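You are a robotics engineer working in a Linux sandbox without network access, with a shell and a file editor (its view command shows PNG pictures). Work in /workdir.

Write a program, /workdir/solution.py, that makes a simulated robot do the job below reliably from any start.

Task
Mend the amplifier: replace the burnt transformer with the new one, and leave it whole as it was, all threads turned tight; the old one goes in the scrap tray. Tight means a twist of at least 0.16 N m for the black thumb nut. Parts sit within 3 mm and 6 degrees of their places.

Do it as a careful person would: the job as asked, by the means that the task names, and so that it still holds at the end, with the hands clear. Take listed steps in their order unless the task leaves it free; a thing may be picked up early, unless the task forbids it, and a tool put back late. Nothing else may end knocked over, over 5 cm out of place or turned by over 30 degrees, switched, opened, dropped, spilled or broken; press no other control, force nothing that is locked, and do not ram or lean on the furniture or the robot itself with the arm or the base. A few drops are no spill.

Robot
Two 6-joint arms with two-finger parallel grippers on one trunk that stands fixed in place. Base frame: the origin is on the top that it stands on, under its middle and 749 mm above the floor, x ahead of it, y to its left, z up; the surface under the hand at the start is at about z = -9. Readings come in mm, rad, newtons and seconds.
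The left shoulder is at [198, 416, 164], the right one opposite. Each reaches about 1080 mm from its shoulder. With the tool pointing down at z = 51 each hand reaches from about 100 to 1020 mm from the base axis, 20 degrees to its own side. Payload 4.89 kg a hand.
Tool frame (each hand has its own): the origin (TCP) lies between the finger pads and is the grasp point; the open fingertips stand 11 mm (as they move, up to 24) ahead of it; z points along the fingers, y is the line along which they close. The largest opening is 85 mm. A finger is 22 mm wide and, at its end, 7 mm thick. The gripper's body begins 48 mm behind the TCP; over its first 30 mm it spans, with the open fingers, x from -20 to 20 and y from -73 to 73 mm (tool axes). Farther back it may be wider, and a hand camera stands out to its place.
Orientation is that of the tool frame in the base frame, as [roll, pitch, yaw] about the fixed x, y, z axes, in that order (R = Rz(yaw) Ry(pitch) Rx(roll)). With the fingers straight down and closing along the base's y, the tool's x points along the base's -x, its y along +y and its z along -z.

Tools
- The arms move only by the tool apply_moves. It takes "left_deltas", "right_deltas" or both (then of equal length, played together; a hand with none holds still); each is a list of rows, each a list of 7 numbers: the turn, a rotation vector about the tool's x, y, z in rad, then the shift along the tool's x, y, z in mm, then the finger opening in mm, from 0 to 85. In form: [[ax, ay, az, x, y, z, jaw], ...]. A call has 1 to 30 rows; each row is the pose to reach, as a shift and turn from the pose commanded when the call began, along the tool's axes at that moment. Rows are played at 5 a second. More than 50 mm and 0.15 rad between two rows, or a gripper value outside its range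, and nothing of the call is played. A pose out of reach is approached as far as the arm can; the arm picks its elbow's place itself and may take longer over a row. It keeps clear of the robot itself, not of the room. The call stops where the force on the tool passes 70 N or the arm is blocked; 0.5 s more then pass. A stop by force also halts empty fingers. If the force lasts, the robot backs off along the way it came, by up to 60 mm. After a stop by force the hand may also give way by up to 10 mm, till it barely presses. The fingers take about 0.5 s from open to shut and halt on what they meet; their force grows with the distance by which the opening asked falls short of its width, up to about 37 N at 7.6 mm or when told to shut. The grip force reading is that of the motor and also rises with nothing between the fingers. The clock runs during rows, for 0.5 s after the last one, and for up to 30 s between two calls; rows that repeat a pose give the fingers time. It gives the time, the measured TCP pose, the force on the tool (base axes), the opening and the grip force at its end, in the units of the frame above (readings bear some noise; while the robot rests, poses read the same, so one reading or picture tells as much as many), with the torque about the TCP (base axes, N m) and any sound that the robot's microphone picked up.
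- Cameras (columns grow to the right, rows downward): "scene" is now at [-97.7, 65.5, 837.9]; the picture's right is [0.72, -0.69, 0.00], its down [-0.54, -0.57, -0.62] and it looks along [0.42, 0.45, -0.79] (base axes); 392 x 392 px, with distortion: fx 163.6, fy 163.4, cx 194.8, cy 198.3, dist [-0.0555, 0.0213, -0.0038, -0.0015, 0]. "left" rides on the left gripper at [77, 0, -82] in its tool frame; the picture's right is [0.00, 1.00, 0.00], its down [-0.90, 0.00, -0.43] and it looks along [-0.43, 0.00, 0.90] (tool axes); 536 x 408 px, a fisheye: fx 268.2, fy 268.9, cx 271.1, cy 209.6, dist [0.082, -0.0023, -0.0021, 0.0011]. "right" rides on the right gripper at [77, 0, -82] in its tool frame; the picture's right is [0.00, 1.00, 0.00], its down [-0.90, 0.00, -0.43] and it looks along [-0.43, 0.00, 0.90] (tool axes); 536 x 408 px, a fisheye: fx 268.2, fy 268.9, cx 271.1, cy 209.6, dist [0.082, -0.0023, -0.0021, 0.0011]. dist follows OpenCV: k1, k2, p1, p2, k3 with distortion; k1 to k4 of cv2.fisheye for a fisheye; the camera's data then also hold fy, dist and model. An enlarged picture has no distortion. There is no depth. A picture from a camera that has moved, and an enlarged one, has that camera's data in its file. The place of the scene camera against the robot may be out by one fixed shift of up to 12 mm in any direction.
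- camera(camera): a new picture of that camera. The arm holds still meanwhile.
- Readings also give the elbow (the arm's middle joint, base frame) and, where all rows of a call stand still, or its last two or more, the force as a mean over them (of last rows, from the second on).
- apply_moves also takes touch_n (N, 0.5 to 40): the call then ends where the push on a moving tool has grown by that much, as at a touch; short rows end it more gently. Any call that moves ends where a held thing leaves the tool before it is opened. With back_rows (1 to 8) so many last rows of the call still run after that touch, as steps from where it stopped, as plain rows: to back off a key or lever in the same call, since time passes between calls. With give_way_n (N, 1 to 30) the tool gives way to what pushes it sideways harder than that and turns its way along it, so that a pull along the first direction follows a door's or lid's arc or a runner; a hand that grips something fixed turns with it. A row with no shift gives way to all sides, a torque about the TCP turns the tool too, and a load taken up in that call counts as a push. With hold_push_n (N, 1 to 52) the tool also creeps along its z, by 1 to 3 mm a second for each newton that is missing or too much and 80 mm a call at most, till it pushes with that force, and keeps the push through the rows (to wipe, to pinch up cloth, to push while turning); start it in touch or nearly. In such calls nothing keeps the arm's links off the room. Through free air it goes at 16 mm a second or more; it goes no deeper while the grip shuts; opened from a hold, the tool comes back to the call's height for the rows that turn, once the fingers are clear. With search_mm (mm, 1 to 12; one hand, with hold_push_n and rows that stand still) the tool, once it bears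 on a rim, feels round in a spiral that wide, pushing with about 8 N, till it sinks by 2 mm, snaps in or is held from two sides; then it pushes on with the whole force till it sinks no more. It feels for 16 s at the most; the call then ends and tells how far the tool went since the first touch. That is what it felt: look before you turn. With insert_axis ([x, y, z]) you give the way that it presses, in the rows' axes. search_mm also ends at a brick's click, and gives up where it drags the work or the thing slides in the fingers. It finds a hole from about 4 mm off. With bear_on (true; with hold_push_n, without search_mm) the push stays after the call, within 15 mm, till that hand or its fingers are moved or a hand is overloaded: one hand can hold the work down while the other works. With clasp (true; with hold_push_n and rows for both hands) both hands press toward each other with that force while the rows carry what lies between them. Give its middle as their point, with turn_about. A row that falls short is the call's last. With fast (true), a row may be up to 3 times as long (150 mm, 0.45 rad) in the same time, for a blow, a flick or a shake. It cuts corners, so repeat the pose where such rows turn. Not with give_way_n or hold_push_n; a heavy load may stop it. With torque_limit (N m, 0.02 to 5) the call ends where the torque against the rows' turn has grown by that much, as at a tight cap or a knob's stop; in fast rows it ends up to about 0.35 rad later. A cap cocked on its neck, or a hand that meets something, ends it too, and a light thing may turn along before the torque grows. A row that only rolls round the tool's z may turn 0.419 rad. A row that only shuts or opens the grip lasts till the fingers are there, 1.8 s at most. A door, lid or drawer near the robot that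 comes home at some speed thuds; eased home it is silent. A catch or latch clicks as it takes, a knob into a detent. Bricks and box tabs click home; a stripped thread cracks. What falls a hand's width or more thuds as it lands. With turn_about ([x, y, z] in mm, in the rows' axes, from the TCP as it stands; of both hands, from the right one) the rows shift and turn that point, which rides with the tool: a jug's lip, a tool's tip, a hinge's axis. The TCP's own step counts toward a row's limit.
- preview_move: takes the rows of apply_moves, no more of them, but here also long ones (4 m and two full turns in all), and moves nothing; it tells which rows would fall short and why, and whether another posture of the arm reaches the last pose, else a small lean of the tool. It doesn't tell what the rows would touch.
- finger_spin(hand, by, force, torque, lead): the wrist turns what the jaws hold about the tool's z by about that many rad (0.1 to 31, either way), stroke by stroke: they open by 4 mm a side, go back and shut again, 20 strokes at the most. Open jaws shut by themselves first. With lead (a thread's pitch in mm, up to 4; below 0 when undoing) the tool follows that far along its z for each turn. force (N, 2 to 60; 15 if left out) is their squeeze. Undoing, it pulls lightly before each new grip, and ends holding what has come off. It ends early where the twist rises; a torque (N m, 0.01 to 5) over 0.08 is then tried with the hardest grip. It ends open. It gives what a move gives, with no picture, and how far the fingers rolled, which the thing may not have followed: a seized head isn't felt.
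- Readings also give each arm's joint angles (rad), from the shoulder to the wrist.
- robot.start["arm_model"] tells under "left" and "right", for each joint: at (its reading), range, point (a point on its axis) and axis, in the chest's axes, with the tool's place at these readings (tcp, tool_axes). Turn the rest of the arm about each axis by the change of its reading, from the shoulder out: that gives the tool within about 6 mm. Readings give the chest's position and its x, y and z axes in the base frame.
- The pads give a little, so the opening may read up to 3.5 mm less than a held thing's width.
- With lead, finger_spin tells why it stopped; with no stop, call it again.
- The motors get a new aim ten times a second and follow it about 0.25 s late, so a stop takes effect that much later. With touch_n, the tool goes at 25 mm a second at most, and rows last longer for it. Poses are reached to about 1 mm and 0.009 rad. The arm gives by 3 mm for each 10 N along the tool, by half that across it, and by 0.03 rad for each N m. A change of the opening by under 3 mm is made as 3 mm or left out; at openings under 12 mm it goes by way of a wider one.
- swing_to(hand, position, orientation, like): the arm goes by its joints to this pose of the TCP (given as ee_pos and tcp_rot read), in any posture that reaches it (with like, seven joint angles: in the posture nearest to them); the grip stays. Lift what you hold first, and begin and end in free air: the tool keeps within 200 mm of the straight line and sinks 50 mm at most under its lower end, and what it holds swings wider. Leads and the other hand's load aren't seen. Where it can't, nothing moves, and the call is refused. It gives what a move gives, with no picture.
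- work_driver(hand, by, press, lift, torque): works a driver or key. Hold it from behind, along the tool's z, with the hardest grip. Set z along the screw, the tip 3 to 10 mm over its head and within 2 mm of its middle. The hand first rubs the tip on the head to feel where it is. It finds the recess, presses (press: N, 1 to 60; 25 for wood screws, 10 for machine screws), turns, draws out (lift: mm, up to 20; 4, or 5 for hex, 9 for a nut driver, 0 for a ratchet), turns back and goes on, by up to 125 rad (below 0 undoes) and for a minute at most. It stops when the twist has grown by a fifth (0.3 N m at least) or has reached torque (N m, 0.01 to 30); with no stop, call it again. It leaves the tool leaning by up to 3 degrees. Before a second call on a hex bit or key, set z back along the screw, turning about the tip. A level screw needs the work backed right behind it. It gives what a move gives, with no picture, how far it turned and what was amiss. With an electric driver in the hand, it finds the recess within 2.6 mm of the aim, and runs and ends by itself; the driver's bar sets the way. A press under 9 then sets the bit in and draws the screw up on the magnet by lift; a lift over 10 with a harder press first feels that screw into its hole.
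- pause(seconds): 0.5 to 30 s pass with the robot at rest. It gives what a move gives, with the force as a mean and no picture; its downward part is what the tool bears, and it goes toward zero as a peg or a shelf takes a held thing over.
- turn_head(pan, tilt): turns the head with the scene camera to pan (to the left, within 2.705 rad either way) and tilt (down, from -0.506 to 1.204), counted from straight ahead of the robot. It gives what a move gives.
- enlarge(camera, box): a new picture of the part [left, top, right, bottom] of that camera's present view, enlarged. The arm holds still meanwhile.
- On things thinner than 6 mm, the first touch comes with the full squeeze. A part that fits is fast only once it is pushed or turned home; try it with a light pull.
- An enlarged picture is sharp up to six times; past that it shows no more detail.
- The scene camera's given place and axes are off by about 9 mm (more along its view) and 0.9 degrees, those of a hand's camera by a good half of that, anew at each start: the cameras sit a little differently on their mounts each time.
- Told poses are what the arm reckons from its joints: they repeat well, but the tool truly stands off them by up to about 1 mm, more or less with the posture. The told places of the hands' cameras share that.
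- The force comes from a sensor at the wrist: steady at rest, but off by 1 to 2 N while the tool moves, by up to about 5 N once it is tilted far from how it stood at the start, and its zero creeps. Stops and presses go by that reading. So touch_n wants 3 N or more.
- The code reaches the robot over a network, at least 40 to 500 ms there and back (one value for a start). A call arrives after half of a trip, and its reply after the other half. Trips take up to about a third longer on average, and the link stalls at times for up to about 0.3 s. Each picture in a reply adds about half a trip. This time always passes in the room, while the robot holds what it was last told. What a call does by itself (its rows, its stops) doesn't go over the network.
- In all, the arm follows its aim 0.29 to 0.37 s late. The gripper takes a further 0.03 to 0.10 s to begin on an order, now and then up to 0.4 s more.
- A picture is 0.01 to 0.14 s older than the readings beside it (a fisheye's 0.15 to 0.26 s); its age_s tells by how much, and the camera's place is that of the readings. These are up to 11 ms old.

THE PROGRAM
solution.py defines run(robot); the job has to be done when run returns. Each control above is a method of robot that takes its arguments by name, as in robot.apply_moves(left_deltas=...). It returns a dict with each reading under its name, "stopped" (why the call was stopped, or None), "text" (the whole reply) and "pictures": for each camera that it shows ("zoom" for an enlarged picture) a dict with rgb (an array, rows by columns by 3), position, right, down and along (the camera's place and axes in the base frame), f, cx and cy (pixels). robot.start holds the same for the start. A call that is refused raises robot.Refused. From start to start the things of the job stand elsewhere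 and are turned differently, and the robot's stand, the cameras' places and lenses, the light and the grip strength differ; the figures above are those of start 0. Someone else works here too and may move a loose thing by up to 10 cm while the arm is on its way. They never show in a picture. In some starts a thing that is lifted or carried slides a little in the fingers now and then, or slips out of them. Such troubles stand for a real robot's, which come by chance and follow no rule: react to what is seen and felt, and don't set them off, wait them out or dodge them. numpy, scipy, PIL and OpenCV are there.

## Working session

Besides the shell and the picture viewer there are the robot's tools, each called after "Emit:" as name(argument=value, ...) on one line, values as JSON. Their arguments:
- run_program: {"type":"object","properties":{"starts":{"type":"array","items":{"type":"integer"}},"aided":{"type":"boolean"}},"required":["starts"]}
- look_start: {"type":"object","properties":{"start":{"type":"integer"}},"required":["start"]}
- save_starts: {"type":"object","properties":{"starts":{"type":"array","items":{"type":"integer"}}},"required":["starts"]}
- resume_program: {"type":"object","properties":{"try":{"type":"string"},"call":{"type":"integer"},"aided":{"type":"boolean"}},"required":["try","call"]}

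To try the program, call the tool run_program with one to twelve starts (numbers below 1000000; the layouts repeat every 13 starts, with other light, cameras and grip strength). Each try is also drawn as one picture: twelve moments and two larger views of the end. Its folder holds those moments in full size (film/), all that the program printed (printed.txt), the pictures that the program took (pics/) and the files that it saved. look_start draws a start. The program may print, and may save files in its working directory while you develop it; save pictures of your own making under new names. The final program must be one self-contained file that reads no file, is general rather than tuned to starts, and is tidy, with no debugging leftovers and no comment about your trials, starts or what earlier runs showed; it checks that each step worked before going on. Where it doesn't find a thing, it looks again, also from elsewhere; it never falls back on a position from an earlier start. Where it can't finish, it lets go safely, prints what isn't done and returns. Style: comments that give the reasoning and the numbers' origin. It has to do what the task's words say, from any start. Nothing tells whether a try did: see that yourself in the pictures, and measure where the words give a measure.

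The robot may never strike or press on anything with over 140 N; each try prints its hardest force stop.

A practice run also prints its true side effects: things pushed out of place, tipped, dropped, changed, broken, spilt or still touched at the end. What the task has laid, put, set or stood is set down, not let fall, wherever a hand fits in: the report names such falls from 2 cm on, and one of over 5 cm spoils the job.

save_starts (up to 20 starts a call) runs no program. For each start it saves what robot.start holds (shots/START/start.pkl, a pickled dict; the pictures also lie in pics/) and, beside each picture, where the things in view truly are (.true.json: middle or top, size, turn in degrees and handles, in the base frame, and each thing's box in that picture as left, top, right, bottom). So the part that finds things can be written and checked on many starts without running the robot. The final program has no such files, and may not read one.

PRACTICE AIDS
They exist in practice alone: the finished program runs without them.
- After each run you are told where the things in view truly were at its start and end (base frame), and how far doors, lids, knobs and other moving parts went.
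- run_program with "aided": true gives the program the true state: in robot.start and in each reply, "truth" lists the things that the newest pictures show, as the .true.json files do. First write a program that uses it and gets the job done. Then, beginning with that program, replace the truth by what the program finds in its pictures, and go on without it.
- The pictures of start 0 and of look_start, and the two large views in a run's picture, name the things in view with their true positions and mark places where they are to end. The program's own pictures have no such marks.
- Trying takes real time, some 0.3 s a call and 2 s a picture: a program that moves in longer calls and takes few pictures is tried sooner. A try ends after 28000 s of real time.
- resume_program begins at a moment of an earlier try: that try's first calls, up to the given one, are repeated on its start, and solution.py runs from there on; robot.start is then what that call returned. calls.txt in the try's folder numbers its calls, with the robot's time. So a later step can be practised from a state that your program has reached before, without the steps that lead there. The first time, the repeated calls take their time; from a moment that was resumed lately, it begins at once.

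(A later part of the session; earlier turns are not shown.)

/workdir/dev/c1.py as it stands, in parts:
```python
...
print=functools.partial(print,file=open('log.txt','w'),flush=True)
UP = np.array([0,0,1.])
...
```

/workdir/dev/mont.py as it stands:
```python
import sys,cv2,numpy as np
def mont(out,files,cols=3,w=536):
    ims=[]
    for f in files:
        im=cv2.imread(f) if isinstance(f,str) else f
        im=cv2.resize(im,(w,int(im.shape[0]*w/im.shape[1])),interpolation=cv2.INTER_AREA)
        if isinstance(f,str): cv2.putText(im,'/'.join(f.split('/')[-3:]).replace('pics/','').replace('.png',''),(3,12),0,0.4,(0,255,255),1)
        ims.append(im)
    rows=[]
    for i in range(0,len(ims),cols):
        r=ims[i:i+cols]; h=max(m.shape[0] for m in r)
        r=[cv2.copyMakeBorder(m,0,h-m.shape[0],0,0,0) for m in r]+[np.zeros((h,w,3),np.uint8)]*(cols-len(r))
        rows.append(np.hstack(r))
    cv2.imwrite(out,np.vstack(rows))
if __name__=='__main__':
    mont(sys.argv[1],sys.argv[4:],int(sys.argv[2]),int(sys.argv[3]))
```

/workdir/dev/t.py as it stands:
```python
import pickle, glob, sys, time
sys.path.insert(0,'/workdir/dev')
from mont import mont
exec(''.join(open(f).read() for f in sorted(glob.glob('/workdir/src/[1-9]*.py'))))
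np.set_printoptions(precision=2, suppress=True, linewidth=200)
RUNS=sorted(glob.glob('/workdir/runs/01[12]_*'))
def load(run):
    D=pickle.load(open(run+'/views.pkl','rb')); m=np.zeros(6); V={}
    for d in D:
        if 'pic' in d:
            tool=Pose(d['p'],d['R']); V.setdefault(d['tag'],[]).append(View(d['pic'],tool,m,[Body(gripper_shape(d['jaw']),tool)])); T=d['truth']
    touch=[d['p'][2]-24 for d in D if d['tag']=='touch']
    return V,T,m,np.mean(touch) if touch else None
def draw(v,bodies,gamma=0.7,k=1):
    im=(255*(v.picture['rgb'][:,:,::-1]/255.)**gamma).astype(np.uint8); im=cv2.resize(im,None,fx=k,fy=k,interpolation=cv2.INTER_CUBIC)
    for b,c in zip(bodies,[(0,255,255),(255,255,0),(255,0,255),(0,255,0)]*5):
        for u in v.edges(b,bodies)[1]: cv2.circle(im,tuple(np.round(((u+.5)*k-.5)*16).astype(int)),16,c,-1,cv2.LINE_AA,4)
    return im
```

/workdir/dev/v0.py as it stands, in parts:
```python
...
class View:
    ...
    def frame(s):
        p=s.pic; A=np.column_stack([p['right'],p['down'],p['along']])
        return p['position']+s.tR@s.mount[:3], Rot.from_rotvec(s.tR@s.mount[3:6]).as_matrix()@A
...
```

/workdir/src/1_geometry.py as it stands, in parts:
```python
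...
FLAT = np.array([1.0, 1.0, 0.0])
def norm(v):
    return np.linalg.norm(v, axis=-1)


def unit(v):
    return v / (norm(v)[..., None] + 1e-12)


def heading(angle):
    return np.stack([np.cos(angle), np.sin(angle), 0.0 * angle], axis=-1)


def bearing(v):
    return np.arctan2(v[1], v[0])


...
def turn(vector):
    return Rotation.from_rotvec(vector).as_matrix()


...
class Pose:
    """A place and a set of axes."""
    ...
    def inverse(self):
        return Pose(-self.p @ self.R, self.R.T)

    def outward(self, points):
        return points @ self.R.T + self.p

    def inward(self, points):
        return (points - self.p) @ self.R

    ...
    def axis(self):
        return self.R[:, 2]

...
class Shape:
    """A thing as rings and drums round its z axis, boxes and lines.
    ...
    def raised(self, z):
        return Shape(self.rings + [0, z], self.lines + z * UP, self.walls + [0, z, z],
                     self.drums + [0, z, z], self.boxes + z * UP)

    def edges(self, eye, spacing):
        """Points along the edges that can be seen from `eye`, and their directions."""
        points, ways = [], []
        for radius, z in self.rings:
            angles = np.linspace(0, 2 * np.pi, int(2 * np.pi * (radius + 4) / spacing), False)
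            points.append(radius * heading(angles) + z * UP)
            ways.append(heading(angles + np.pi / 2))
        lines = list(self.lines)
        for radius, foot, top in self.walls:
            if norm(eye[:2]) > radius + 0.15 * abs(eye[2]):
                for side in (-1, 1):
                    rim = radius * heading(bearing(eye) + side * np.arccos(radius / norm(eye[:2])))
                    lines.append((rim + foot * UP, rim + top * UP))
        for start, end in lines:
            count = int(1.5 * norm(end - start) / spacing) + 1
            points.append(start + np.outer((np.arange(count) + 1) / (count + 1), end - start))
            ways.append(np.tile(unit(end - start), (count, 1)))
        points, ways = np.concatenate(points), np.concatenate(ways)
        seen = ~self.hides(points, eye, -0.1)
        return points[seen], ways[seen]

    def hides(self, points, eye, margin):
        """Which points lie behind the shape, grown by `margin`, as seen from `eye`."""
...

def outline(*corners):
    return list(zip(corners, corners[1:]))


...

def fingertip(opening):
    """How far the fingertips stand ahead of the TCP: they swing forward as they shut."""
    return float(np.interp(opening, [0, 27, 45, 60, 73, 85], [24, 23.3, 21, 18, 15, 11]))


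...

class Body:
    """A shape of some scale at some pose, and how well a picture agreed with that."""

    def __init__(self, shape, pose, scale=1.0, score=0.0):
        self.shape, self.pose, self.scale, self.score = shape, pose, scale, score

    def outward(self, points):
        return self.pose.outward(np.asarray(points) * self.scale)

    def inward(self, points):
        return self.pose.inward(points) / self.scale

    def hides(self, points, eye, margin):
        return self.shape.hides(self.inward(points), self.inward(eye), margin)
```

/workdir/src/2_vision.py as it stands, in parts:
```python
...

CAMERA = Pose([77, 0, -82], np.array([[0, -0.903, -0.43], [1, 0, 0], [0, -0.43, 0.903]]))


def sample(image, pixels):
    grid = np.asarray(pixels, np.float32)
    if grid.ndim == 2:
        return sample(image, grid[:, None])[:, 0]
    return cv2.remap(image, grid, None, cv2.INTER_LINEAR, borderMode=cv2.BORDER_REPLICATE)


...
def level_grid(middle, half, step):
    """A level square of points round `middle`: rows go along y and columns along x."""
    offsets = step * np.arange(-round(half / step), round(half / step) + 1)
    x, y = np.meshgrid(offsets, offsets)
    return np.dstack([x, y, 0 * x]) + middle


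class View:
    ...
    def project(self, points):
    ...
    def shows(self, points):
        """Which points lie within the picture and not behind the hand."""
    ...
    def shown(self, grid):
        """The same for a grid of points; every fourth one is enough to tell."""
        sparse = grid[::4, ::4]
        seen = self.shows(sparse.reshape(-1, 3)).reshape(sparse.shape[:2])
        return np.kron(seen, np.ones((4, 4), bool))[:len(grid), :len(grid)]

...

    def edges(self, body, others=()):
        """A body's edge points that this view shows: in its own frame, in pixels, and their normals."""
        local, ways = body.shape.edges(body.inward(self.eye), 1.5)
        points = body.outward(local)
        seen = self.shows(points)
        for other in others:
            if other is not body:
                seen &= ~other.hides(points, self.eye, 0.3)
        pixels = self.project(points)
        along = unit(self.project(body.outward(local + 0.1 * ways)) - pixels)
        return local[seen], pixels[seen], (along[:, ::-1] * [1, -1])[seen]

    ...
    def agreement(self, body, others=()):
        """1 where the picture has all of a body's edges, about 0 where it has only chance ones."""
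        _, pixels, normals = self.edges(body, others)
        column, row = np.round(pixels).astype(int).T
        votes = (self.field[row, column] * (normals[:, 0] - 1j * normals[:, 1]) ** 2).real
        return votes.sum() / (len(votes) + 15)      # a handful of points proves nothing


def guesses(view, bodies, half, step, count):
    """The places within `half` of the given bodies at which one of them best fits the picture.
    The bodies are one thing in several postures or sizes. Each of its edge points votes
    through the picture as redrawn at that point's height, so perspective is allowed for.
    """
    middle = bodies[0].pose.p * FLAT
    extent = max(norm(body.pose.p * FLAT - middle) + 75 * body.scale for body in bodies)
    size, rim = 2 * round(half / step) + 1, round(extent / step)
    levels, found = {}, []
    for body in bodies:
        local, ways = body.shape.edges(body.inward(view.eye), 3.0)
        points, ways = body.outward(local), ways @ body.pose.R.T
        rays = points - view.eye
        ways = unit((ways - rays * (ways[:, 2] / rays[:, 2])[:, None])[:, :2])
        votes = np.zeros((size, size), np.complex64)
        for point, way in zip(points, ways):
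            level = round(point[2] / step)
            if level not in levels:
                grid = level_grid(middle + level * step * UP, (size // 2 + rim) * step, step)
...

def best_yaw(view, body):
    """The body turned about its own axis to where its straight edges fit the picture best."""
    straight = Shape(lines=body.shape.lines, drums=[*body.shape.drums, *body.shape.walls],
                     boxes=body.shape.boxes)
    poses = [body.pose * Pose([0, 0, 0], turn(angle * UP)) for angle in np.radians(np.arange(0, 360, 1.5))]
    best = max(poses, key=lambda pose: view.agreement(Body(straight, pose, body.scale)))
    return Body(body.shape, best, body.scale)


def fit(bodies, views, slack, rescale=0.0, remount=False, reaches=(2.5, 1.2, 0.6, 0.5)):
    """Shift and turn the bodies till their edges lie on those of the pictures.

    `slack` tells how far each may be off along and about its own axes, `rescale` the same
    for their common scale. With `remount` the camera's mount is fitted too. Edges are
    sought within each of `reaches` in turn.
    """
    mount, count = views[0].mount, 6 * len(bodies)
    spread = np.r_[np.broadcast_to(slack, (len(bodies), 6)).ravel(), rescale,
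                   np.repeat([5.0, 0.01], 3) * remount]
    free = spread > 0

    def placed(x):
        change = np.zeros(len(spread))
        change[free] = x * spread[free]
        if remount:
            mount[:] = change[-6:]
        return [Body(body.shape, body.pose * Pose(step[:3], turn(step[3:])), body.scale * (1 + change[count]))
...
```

View /tmp/b.png

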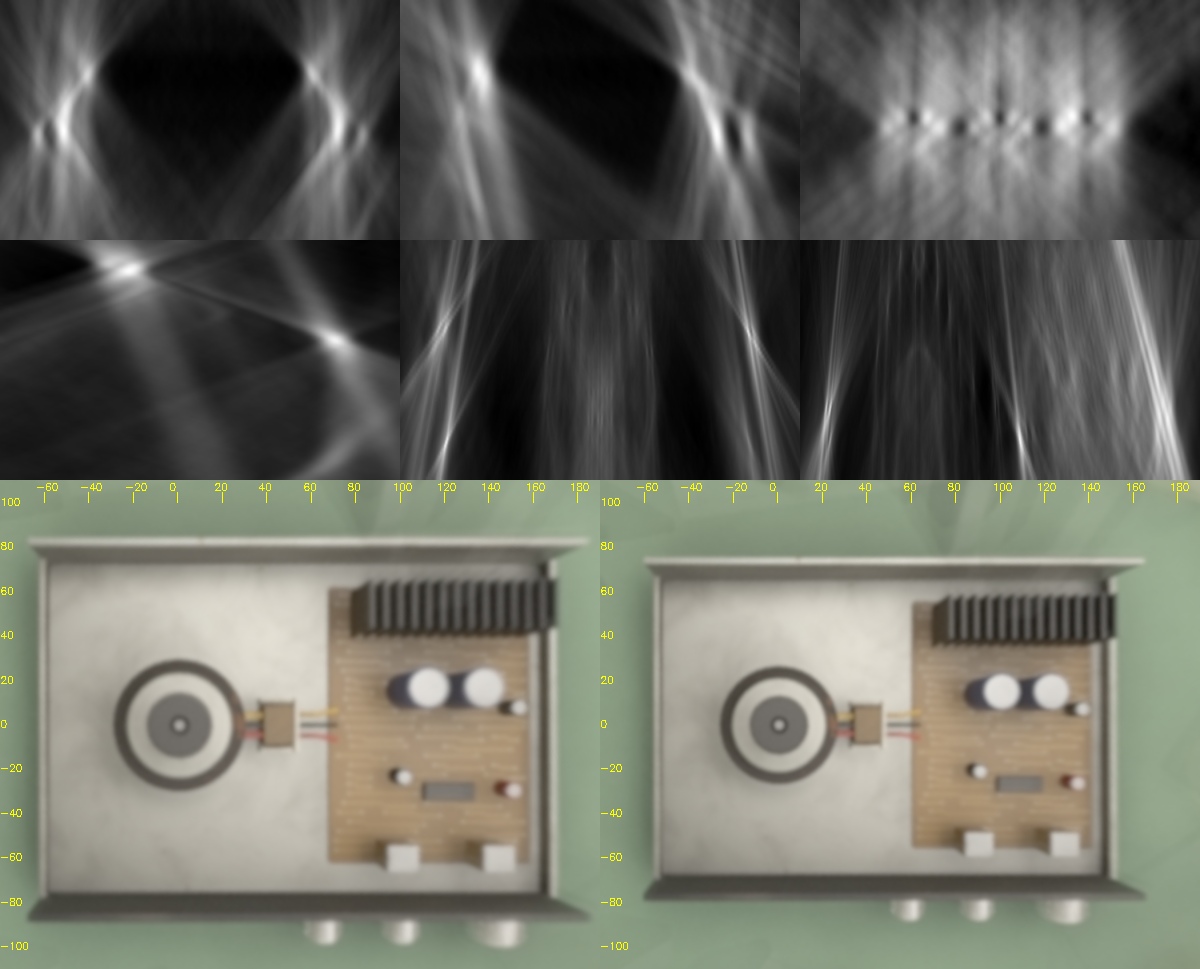

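```bash
cd /workdir && cat > /tmp/t4.py <<'E'
from t import *
C=pickle.load(open('dev/cal.pkl','rb'))
def ag(v,P):
    P=P.reshape(-1,3); P=P[v.shows(P)]
    if not len(P): return np.zeros((0,2))
    c=np.log(sample(cv2.GaussianBlur(v.picture['rgb'].astype(np.float32),(0,0),1),v.project(P))+8); return np.c_[c[:,0]-c[:,1],c[:,1]-(c[:,0]+c[:,2])/2]
print('       bench(a5,50,95|g5,50,95)   then relative to bench median: tray, new, pcb, floor, nut: (a10,a90,g50)')
for run in RUNS:
    V,T,m,zt=load(run); mm,p,R,n,s=C[run]; m[:]=mm; B=Body(COIL,Pose(p,R),s); S=V['survey']; z=p[2]-9.6*s
    t=T['new transformer']; cn=(np.array(t['centre'])-11*heading(np.radians(t['yaw'])))*FLAT+z*UP; ring=heading(np.linspace(0,6.28,60))
    f=lambda P:np.concatenate([ag(v,P) for v in S])
    G=level_grid(np.array([300,420,z]),300,10).reshape(-1,3); r=norm((G-[60,420,0])[:,:2]); b=f(G[(r>150)&(r<420)]); md=np.median(b,0); b=b[norm(b-md)<0.2]
    o='%s %5.2f %5.2f %5.2f|%4.2f %4.2f %4.2f'%(run[-7:],*np.percentile(b[:,0],[5,50,95]),*np.percentile(b[:,1],[5,50,95]))
    for P in (level_grid(np.array(T['scrap tray']['centre']),45,5),cn+20*s*ring+27*s*UP,B.outward(level_grid(np.array([80,-20,0]),8,2)),B.outward(level_grid(np.array([20,50,-2]),15,5)),n+13.5*s*UP+8*ring):
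        c=f(P)-md; o+=' | %5.2f %5.2f %5.2f'%(*np.percentile(c[:,0],[10,90]),np.median(c[:,1])) if len(c) else ' | -'
    print(o)
E
./py /tmp/t4.py
```

```text
       bench(a5,50,95|g5,50,95)   then relative to bench median: tray, new, pcb, floor, nut: (a10,a90,g50)
_start2 -0.30 -0.26 -0.23|0.22 0.28 0.31 |  0.73  1.09 -0.57 |  0.19  0.80 -0.15 |  0.44  0.57 -0.15 |  0.22  0.23 -0.17 |  0.24  0.26 -0.20
_start7 -0.20 -0.16 -0.12|0.25 0.31 0.35 |  0.67  0.86 -0.37 |  0.15  0.65 -0.11 |  0.38  0.45 -0.09 |  0.10  0.21 -0.22 |  0.22  0.24 -0.23
start10 -0.23 -0.19 -0.15|0.15 0.21 0.25 |  0.76  0.91 -0.49 |  0.35  0.75 -0.12 |  0.38  0.47 -0.17 |  0.20  0.22 -0.19 |  0.20  0.22 -0.20
start11 -0.33 -0.30 -0.24|0.21 0.28 0.31 |  0.28  1.12 -0.56 |  0.67  0.83 -0.08 |  0.47  0.54 -0.13 |  0.28  0.30 -0.23 |  0.30  0.32 -0.25
start12 -0.18 -0.15 -0.11|0.10 0.15 0.17 | -0.03  1.02 -0.45 |  0.63  0.77 -0.05 |  0.44  0.51 -0.15 |  0.20  0.22 -0.16 |  0.09  0.24 -0.19
start13 -0.19 -0.16 -0.12|0.15 0.21 0.24 |  0.81  1.00 -0.46 | -0.05  0.76 -0.19 |  0.44  0.53 -0.13 |  0.22  0.24 -0.20 |  0.23  0.25 -0.21
start14 -0.26 -0.23 -0.20|0.17 0.20 0.22 |  0.80  0.94 -0.41 |  0.41  0.73 -0.13 |  0.40  0.46 -0.07 |  0.22  0.24 -0.14 |  0.22  0.25 -0.16
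_start3 -0.30 -0.27 -0.22|0.23 0.30 0.32 |  0.12  1.00 -0.47 |  0.64  0.74 -0.16 |  0.36  0.43 -0.16 |  0.16  0.19 -0.17 |  0.17  0.20 -0.20
_start4 -0.14 -0.12 -0.04|0.08 0.14 0.15 |  0.32  0.94 -0.43 |  0.33  0.65 -0.10 |  0.40  0.47 -0.12 |  0.19  0.20 -0.14 |  0.19  0.21 -0.16
_start5 -0.22 -0.17 -0.12|0.21 0.28 0.33 |  0.52  1.01 -0.52 |  0.27  0.81 -0.01 |  0.44  0.53 -0.17 |  0.22  0.23 -0.22 |  0.20  0.24 -0.24
_start6 -0.21 -0.18 -0.07|0.12 0.21 0.23 | -0.04  0.87 -0.32 |  0.50  0.59  0.00 |  0.34  0.40 -0.05 |  0.14  0.17 -0.13 |  0.17  0.19 -0.16
_start8 -0.26 -0.23 -0.17|0.16 0.24 0.26 |  0.85  0.99 -0.30 |  0.73  0.81 -0.02 |  0.38  0.42 -0.05 |  0.17  0.19 -0.14 |  0.18  0.23 -0.17
_start9 -0.10 -0.07  0.03|0.07 0.17 0.20 |  0.75  0.94 -0.42 |  0.65  0.74 -0.11 |  0.28  0.48 -0.15 |  0.03  0.20 -0.17 |  0.16  0.21 -0.19
```

```bash
cd /workdir && python3 - <<'E'
f='src/1_geometry.py'; s=open(f).read()
a=s.index("def outline("); b=s.index("def fingertip(")
s=s[:a].rstrip()+'''

    def distance(self, points):
        """How far each point is from the shape; below 0 inside it."""
        gaps = [np.maximum(low - points, points - high) for low, high in self.boxes]
        for radius, foot, top in np.concatenate([self.walls, self.drums]):
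            gaps.append(np.c_[norm(points[:, :2]) - radius, foot - points[:, 2], points[:, 2] - top])
        return np.min([norm(np.maximum(gap, 0)) + np.minimum(gap.max(1), 0) for gap in gaps], 0)


def outline(z, *corners):
    return [((*start, z), (*end, z)) for start, end in zip(corners, corners[1:])]


# The parts at scale 1, as triangulated from close pictures. z counts from a part's foot
# and x points to the plug. They share one scale, which the program measures.
NUT = Shape(rings=[(12.4, 13.5), (3.4, 13.5), (12.6, 4.9), (7.5, 0), (3.4, 0)],
            walls=[(12.7, 4.9, 13.5)], drums=[(7.5, 0, 4.9)])
DISC = Shape(rings=[(20.4, 8.7), (21.2, 7.7), (3.6, 8.7), (21.2, 3.7), (3.6, 0)],
             walls=[(21.2, 3.7, 7.7)], drums=[(20.4, 7.7, 8.7), (19, 0, 3.7)])
TRANSFORMER = Shape(
    rings=[(24.1, 27.1), (27.9, 23.2), (27.9, 3.7), (13.45, 27.1), (10.9, 25.5), (3.8, 25.5)],
    walls=[(27.9, 3.7, 23.2)], drums=[(24.1, 0, 27.1)],
    lines=outline(14.1, (36.9, -8.5), (50.4, -8.5), (50.4, 8.5), (36.9, 8.5), (36.9, -8.5))  # plug
    + outline(12, (29, -5.6), (36, -5.6)) + outline(12, (29, 5.6), (36, 5.6)),               # wires
    boxes=[((36.9, -8.5, 1), (50.4, 8.5, 14.1)), ((27, -5.6, 11), (37, 5.6, 12))])
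# The chassis counts from the seat: the middle of the pad that the transformer rests on.
STUD_TIP, FLOOR, FEET = 42.3, -2.0, -9.6
CHASSIS = Shape(
    rings=[(25.8, 0), (2, STUD_TIP)], walls=[(3, 0, STUD_TIP - 1)],
    lines=outline(7.7, (35.9, -12.2), (53.8, -12.2), (53.8, 12.2), (35.9, 12.2))             # socket
    + outline(7.9, (35.9, -10.4), (51.7, -10.4), (51.7, 10.4), (35.9, 10.4))
    + outline(-1, (68.5, -55), (68.5, -12)) + outline(-1, (68.5, 12), (68.5, 55)),           # board
    boxes=[((36, -12.2, FLOOR), (53.8, 12.2, 7.7)),                                          # socket
           ((-62, -81, FEET), (167, -77, 31)), ((-62, 74, FEET), (167, 77, 31)),             # panels
           ((-63, -81, FEET), (-60, 77, 8)), ((164, -81, FEET), (167, 77, 8)),               # end walls
           ((-62, -81, FEET), (167, 77, FLOOR)), ((55, -97, 0), (152, -80, 26)),             # floor, knobs
           ((78, 37, 0), (152, 58, 33)), ((95, 6, 0), (138, 24, 31)),                        # fins, capacitors
           ((90, -66, 0), (152, 12, 13))])                                                   # small parts


'''+s[b:]
s=s.replace('''    def edges(self, eye, spacing):''','''    def round(self):
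        """The edges that look the same however the thing is turned about its axis."""
        return Shape(self.rings, (), self.walls, self.drums)

    def straight(self):
        """The edges that tell how it is turned."""
        return Shape((), self.lines, (), [*self.walls, *self.drums], self.boxes)

    def edges(self, eye, spacing):''')
s=s.replace('''class Body:
''','''def gripper_balls(opening, shut):
    """Balls (x, y, z, radius) round the hand while it closes from `opening` to `shut`."""
    y, tip = opening / 2, fingertip(shut)
    finger = np.array([(-7, y + 4, tip - 4, 4), (7, y + 4, tip - 4, 4), (0, y + 5, tip - 22, 12),
                       (0, y + 12, tip - 55, 21), (0, 50, -65, 24)])
    palm_camera_wrist = [(0, 0, -100, 45), (85, 0, -95, 32), (0, 0, -170, 50), (0, 0, -242, 70)]
    return np.concatenate([finger, finger * [1, -1, 1, 1], palm_camera_wrist])


class Body:
''')
s=s.replace('''    def outward(self, points):
        return self.pose.outward(np''','''    def shaped(self, shape):
        return Body(shape, self.pose, self.scale)

    def outward(self, points):
        return self.pose.outward(np''')
s=s.rstrip()+'''

    def distance(self, points):
        return self.shape.distance(self.inward(points)) * self.scale


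'''
open(f,'w').write(s)

f='src/2_vision.py'; s=open(f).read()
a=s.index("def best_yaw("); b=s.index("def fit(")
s=s[:a]+s[b:]
s=s.replace('''    def edges(self, body, others=()):''','''    def tint(self, points):
        """Warmth (red against green) and greenness (green against both others) at the points."""
        rgb = cv2.GaussianBlur(self.picture["rgb"].astype(np.float32), (0, 0), 1.2)
        red, green, blue = np.moveaxis(np.log(sample(rgb, self.project(points)) + 8), -1, 0)
        return np.stack([red - green, green - (red + blue) / 2], axis=-1)

    def edges(self, body, others=()):''')
s=s.replace("body.shape.edges(body.inward(view.eye), 3.0)","body.shape.round().edges(body.inward(view.eye), 3.0)")
s+='''def recognise(view, bodies, half, slack, rescale=0.0):
    """The best fit of a thing within `half` of the given postures, turned any way about its axis."""
    fits = [fit([guess.shaped(guess.shape.round())], [view], [*slack, 0], rescale)[0]
            for guess in guesses(view, bodies, half, 0.7, 1)[:3]]
    body, shape = max(fits, key=lambda body: body.score), bodies[0].shape
    if not len(shape.lines):
        return body
    turned = [Body(shape.straight(), body.pose * Pose([0, 0, 0], turn(angle * UP)), body.scale)
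              for angle in np.radians(np.arange(0, 360, 1.0))]
    body, = fit([max(turned, key=view.agreement).shaped(shape)], [view], [*slack, 0.05], rescale,
                reaches=(1.0, 0.6, 0.5))
    # It is only as sure as the weaker of its place and its turn.
    body.score = min(view.agreement(body.shaped(shape.round())),
                     view.agreement(body.shaped(shape.straight())) + 0.1)
    return body


def calibrate(views, stack, nut_height):
    """Fit the camera's mount to close views of the stack from several sides.

    Gives the stack without its nut, and the nut, which may sit short of tight.
    """
    whole = stack.shape + NUT.raised(nut_height)
    marks = np.array([(0, 0, 50), (40, 0, 10), (-20, 25, 25), (-20, -25, 25)])
    seen = []
    for view in views:
        # With the mount unknown the stack may seem up to 12 % nearer or farther than it is.
        ray = stack.outward(nut_height * UP) - view.eye
        depths = [Body(whole, stack.pose + k * ray, stack.scale) for k in np.linspace(-0.12, 0.12, 9)]
        body, = fit(guesses(view, depths, 25, 0.8, 1)[:1], [view], [5, 5, 5, 0.02, 0.02, 0.03])
        if body.score > SURE:
            seen.append((view, view.project(body.outward(marks))))
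    if len(seen) < len(views) - 1:
        raise Hitch("the stack doesn't show in the close pictures")

    def placed(x):
        views[0].mount[:] = x[:6]
        return Body(stack.shape, stack.pose * Pose(x[6:9], turn(x[9] * UP)), stack.scale + x[10])

    def misfit(x):
        points = placed(x).outward(marks)
        gaps = [(view.project(points) - pixels).ravel() for view, pixels in seen]
        return np.concatenate([x[:6] / MOUNT_SPREAD, *gaps])

    stack = placed(least_squares(misfit, np.zeros(11), x_scale="jac").x)
    nut = Body(NUT, stack.pose + nut_height * stack.scale * UP, stack.scale)
    views = [view for view, _ in seen]
    both = fit([stack, nut], views, [(3, 3, 3, 0, 0, 0.05), (3, 3, 3, 0, 0, 0)], 0.03, remount=True)
    if min(view.agreement(both[0], both) for view in views) < SURE:
        raise Hitch("the close pictures of the stack don't agree with each other")
    return both


'''
s=s.replace("np.repeat([5.0, 0.01], 3) * remount","MOUNT_SPREAD * remount").replace("""rescale,
                   MOUNT""","rescale, MOUNT")
s=s.replace('''0.903]]))

''','''0.903]]))
MOUNT_SPREAD = np.repeat([5.0, 0.01], 3)    # a hand camera is about 5 mm and half a degree off
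SURE = 0.5      # a thing agrees with its picture by 0.7 or so, chance edges by 0.3


class Hitch(Exception):
    """A step didn't work out, and may after a fresh look."""

''',1)
open(f,'w').write(s)
E
cat > src/3_arm.py <<'E'
# ---------------------------------------------------------------- the arm

WRIST = 242         # from the TCP back to where the wrist's axes meet, by the arm's model
INNER = 290         # nearer to its own base than about 255 the arm can't hold the tool upright
ROLL_LIMIT = 2.7    # the last joint ends at 3.05 either way


class Arm:
    """Moves of one hand, given as poses in the base frame."""

    def __init__(self, robot, hand):
        self.robot, self.hand, self.reading, self.jaw = robot, hand, robot.start, 85.0
        model = robot.start["arm_model"][hand]
        self.base = np.array(model["point"][0]) * FLAT
        self.offset = (np.array(model["tcp"]) - model["point"][0]) @ model["axis"][1]

    @property
    def pose(self):
        angles = self.reading[self.hand + "_tcp_rot"]
        return Pose(self.reading[self.hand + "_ee_pos"], Rotation.from_euler("xyz", angles).as_matrix())

    @property
    def opening(self):
        return self.reading[self.hand + "_grip_width"]

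    @property
    def force(self):
        return np.array(self.reading[self.hand + "_ft_force"], float)

    def outward(self, point):
        return (point - self.base) * FLAT

    def unrolled(self, point, axis):
        """The tool's axes at this place and direction with the last joint at zero."""
        wrist = self.outward(point - WRIST * axis)
        plane = bearing(wrist) - np.arcsin(np.clip(self.offset / norm(wrist), -1, 1))
        x = unit(np.cross(heading(plane + np.pi / 2), axis))
        return np.column_stack([x, np.cross(axis, x), axis])

    def roll(self, pose):
        return bearing(pose.R[:, 0] @ self.unrolled(pose.p, pose.axis))

    def rolled(self, point, axis, roll):
        return Pose(point, self.unrolled(point, axis) @ turn(roll * UP))

    def path(self, start, goal, step):
        """Poses, a row apart, that never cross the last joint's stop or cut in near the base."""
        rolls = self.roll(start), self.roll(goal)
        radii = norm(self.outward(start.p)), norm(self.outward(goal.p))

        def between(t):
            point = start.p + t * (goal.p - start.p)
            out = self.outward(point)
            point = point + unit(out) * max(0, min(INNER, np.interp(t, (0, 1), radii)) - norm(out))
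            return self.rolled(point, unit(start.axis + t * (goal.axis - start.axis)),
                               np.interp(t, (0, 1), rolls))

        count = 1
        while True:
            poses = [between(t) for t in np.linspace(0, 1, count + 1)]
            longest = max(max(norm(b.p - a.p) / step, Rotation.from_matrix(a.R.T @ b.R).magnitude() / 0.14)
                          for a, b in zip(poses, poses[1:]))
            if longest <= 1 or count > 300:
                return poses[1:]
            count = max(count + 1, int(count * longest))

    def rows(self, poses):
        steps = [self.pose.inverse() * pose for pose in poses]
        rows = [np.r_[Rotation.from_matrix(step.R).as_rotvec(), step.p, self.jaw].tolist() for step in steps]
        return {self.hand + "_deltas": rows}

    def play(self, poses, **options):
        """One call; gives why it stopped, or None."""
        self.reading = self.robot.apply_moves(**self.rows(poses), **options)
        return self.reading["stopped"]

    def move(self, goal, step=40, **options):
        poses = self.path(self.pose, goal, step)
        for first in range(0, len(poses), 20):      # 20 rows keep a call's turn under half a circle
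            if self.play(poses[first:first + 20], **options):
                break
        return self.reading["stopped"]

    def reaches(self, waypoints):
        poses = []
        for start, goal in zip([self.pose, *waypoints], waypoints):
            leg = self.path(start, goal, 50)
            poses += leg[::-(len(leg) // 8 + 1)][::-1]
        return "every row is in reach" in self.robot.preview_move(**self.rows(poses))["text"]

    def grip(self, opening):
        self.jaw = float(np.clip(opening, 0, 85))
        self.play([self.pose] * 3)

    def spin(self, **options):
        self.reading = self.robot.finger_spin(hand=self.hand, **options)
        self.jaw = min(self.opening, 85.0)
        return self.reading["stopped"] or ""


E
cat > src/4_scene.py <<'E'
# ---------------------------------------------------------------- what is where

HIGH = 310          # the TCP's height for looking round: the leaflet stands under 290 tall
STRAIGHT = 0.44     # the tool's lean at which its camera looks straight down
CELL = 4            # the bench map's grain
TRAY_WALL, TRAY_FLOOR = 25, 4


class Unfinished(Exception):
    """The job can't be carried on."""


class Part:
    """One of the loose parts; sizes are at scale 1.

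    The jaws read `width` on it. `band` is the height of the middle of its rim, `bite` that
    of the fingertips in a grip, and `level` that of its foot over the seat when built in.
    """

    def __init__(self, name, shape, width, band, bite, level, orange=False):
        self.name, self.shape, self.orange = name, shape, orange
        self.width, self.band, self.bite, self.level = width, band, bite, level
        self.height = shape.rings[:, 1].max()
        self.keyed = len(shape.lines) > 0
        self.pose = None


class Scene:
    """The things on the bench as last seen."""

    def __init__(self, base):
        self.base = base
        self.old = Part("burnt transformer", TRANSFORMER, 55.7, 13.5, 3.0, 0)
        self.new = Part("new transformer", TRANSFORMER, 55.7, 13.5, 3.0, 0, orange=True)
        self.disc = Part("clamp disc", DISC, 41.5, 5.7, 1.2, 27.1)
        self.nut = Part("thumb nut", NUT, 25.0, 9.2, 2.0, 35.4)
        self.parts = [self.old, self.new, self.disc, self.nut]
        self.stack = [self.old, self.disc, self.nut]    # what is known to sit on the stud
        self.scale, self.bench = 1.0, -5.0              # first guesses, till both are measured
        self.seat = self.tray = self.green = None
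        self.wide_views = []

    def body(self, part):
        return Body(part.shape, part.pose, self.scale)

    def assembly(self, parts):
        return sum((part.shape.raised(part.level) for part in parts), CHASSIS)

    def home(self, part):
        return self.seat + part.level * self.scale * UP

    def on_stud(self, part):
        return norm(self.seat.inward(part.pose.p)[:2]) < 6

    def others(self, part):
        """Everything that has been found, but for this part."""
        bodies = [self.body(other) for other in self.parts if other is not part and other.pose]
        if self.seat:
            bodies.append(Body(CHASSIS, self.seat, self.scale))
        return bodies + [self.tray] * bool(self.tray)

    def tint(self, view, points):
        """Warmth and greenness against the bench's, which takes out the camera's colour cast."""
        return np.moveaxis(view.tint(points) - self.green, -1, 0)

    def bare(self, view, points):
        warmth, greenness = self.tint(view, points)
        return warmth - greenness < 0.2     # shadows on the bench stay under this, grey things are 0.3 up

    def red(self, view, points):
        warmth, greenness = self.tint(view, points)
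        return (warmth > 0.5) & (greenness < -0.22)     # orange and brown are less than 0.2 short of green

    def grid(self):
        return level_grid(self.base + [250, 0, self.bench], 600, CELL)

    def survey(self, views):
        """Take in pictures of the whole bench. Most of what lies within reach is bare bench."""
        points = self.grid()[::3, ::3].reshape(-1, 3)
        out = (points - self.base)[:, :2]
        points = points[(out[:, 0] > 0) & (norm(out) > 150) & (norm(out) < 420)]
        self.green = np.median(np.concatenate([view.tint(points[view.shows(points)]) for view in views]), 0)
        self.wide_views = views

    def map_bench(self):
        """Map how far each spot is from anything but bare bench, and from anything unknown.

        What is neither bench nor one of the job's things is taken to be tall, as the leaflet is.
        """
        grid = self.grid()
        points = grid.reshape(-1, 3)
        bare, known = np.zeros(grid.shape[:2], bool), norm((grid - self.base) * FLAT) < 220
        for view in self.wide_views:
            bare |= self.bare(view, grid) & view.shown(grid)
            for body in self.others(None):
                known |= body.hides(points, view.eye, 12).reshape(bare.shape)
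        bare = cv2.medianBlur(bare.astype(np.uint8), 5)
        low = cv2.medianBlur(bare | known, 11)
        self.room, self.headroom = (CELL * cv2.distanceTransform(free, cv2.DIST_L2, 5) for free in (bare, low))

    def mapped(self, chart, points):
        return sample(chart, (points - self.grid()[0, 0])[:, :2] / CELL)

    def clearance(self, tool, opening, part):
        """The least gap between the hand, about to close on a part, and all else."""
        balls = gripper_balls(opening, part.width * self.scale)
        middles, radii = tool.outward(balls[:, :3]), balls[:, 3]
        heights = middles[:, 2] - self.bench
        gaps = [body.distance(middles) for body in self.others(part)]
        gaps += [heights, self.mapped(self.headroom, middles) + 0.3 * heights + 10]     # the leaflet slopes back
        return (np.min(gaps, 0) - radii).min()

    def free_spots(self, part):
        """Bare spots to park a part at, near the stud and within upright reach, best first."""
        points = self.grid()[::2, ::2].reshape(-1, 3)
        room = np.min([self.mapped(self.room, points)] + [body.distance(points) for body in self.others(part)], 0)
        radius = norm((points - self.base) * FLAT)
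        cost = (norm(points - self.seat.p) + 10 * np.maximum(0, 45 + part.width / 2 - room)
                + 5 * np.maximum(0, 110 - self.mapped(self.headroom, points))
                + 3 * abs(radius - np.clip(radius, INNER + 30, 520)))
        for _ in range(4):
            spot = points[np.argmin(cost)]
            cost[norm(points - spot) < 70] = np.inf
            yield spot

    def in_tray(self, part):
        half = self.tray.shape.boxes.max((0, 1))
        inside = (abs(self.tray.inward(part.pose.p)[:2]) < half[:2] - 0.45 * part.width).all()
        return inside and abs(np.sin(part.pose.tilt)) < 0.15


def tray_body(middle, yaw, length, width):
    x, y = length / 2, width / 2
    walls = [((-x, -y, 0), (x, y, TRAY_FLOOR)),
             ((-x, -y, 0), (6 - x, y, TRAY_WALL)), ((x - 6, -y, 0), (x, y, TRAY_WALL)),
             ((-x, -y, 0), (x, 6 - y, TRAY_WALL)), ((-x, y - 6, 0), (x, y, TRAY_WALL))]
    return Body(Shape(boxes=walls), Pose(middle, turn(yaw * UP)))


E
```

```text
(no output)
```

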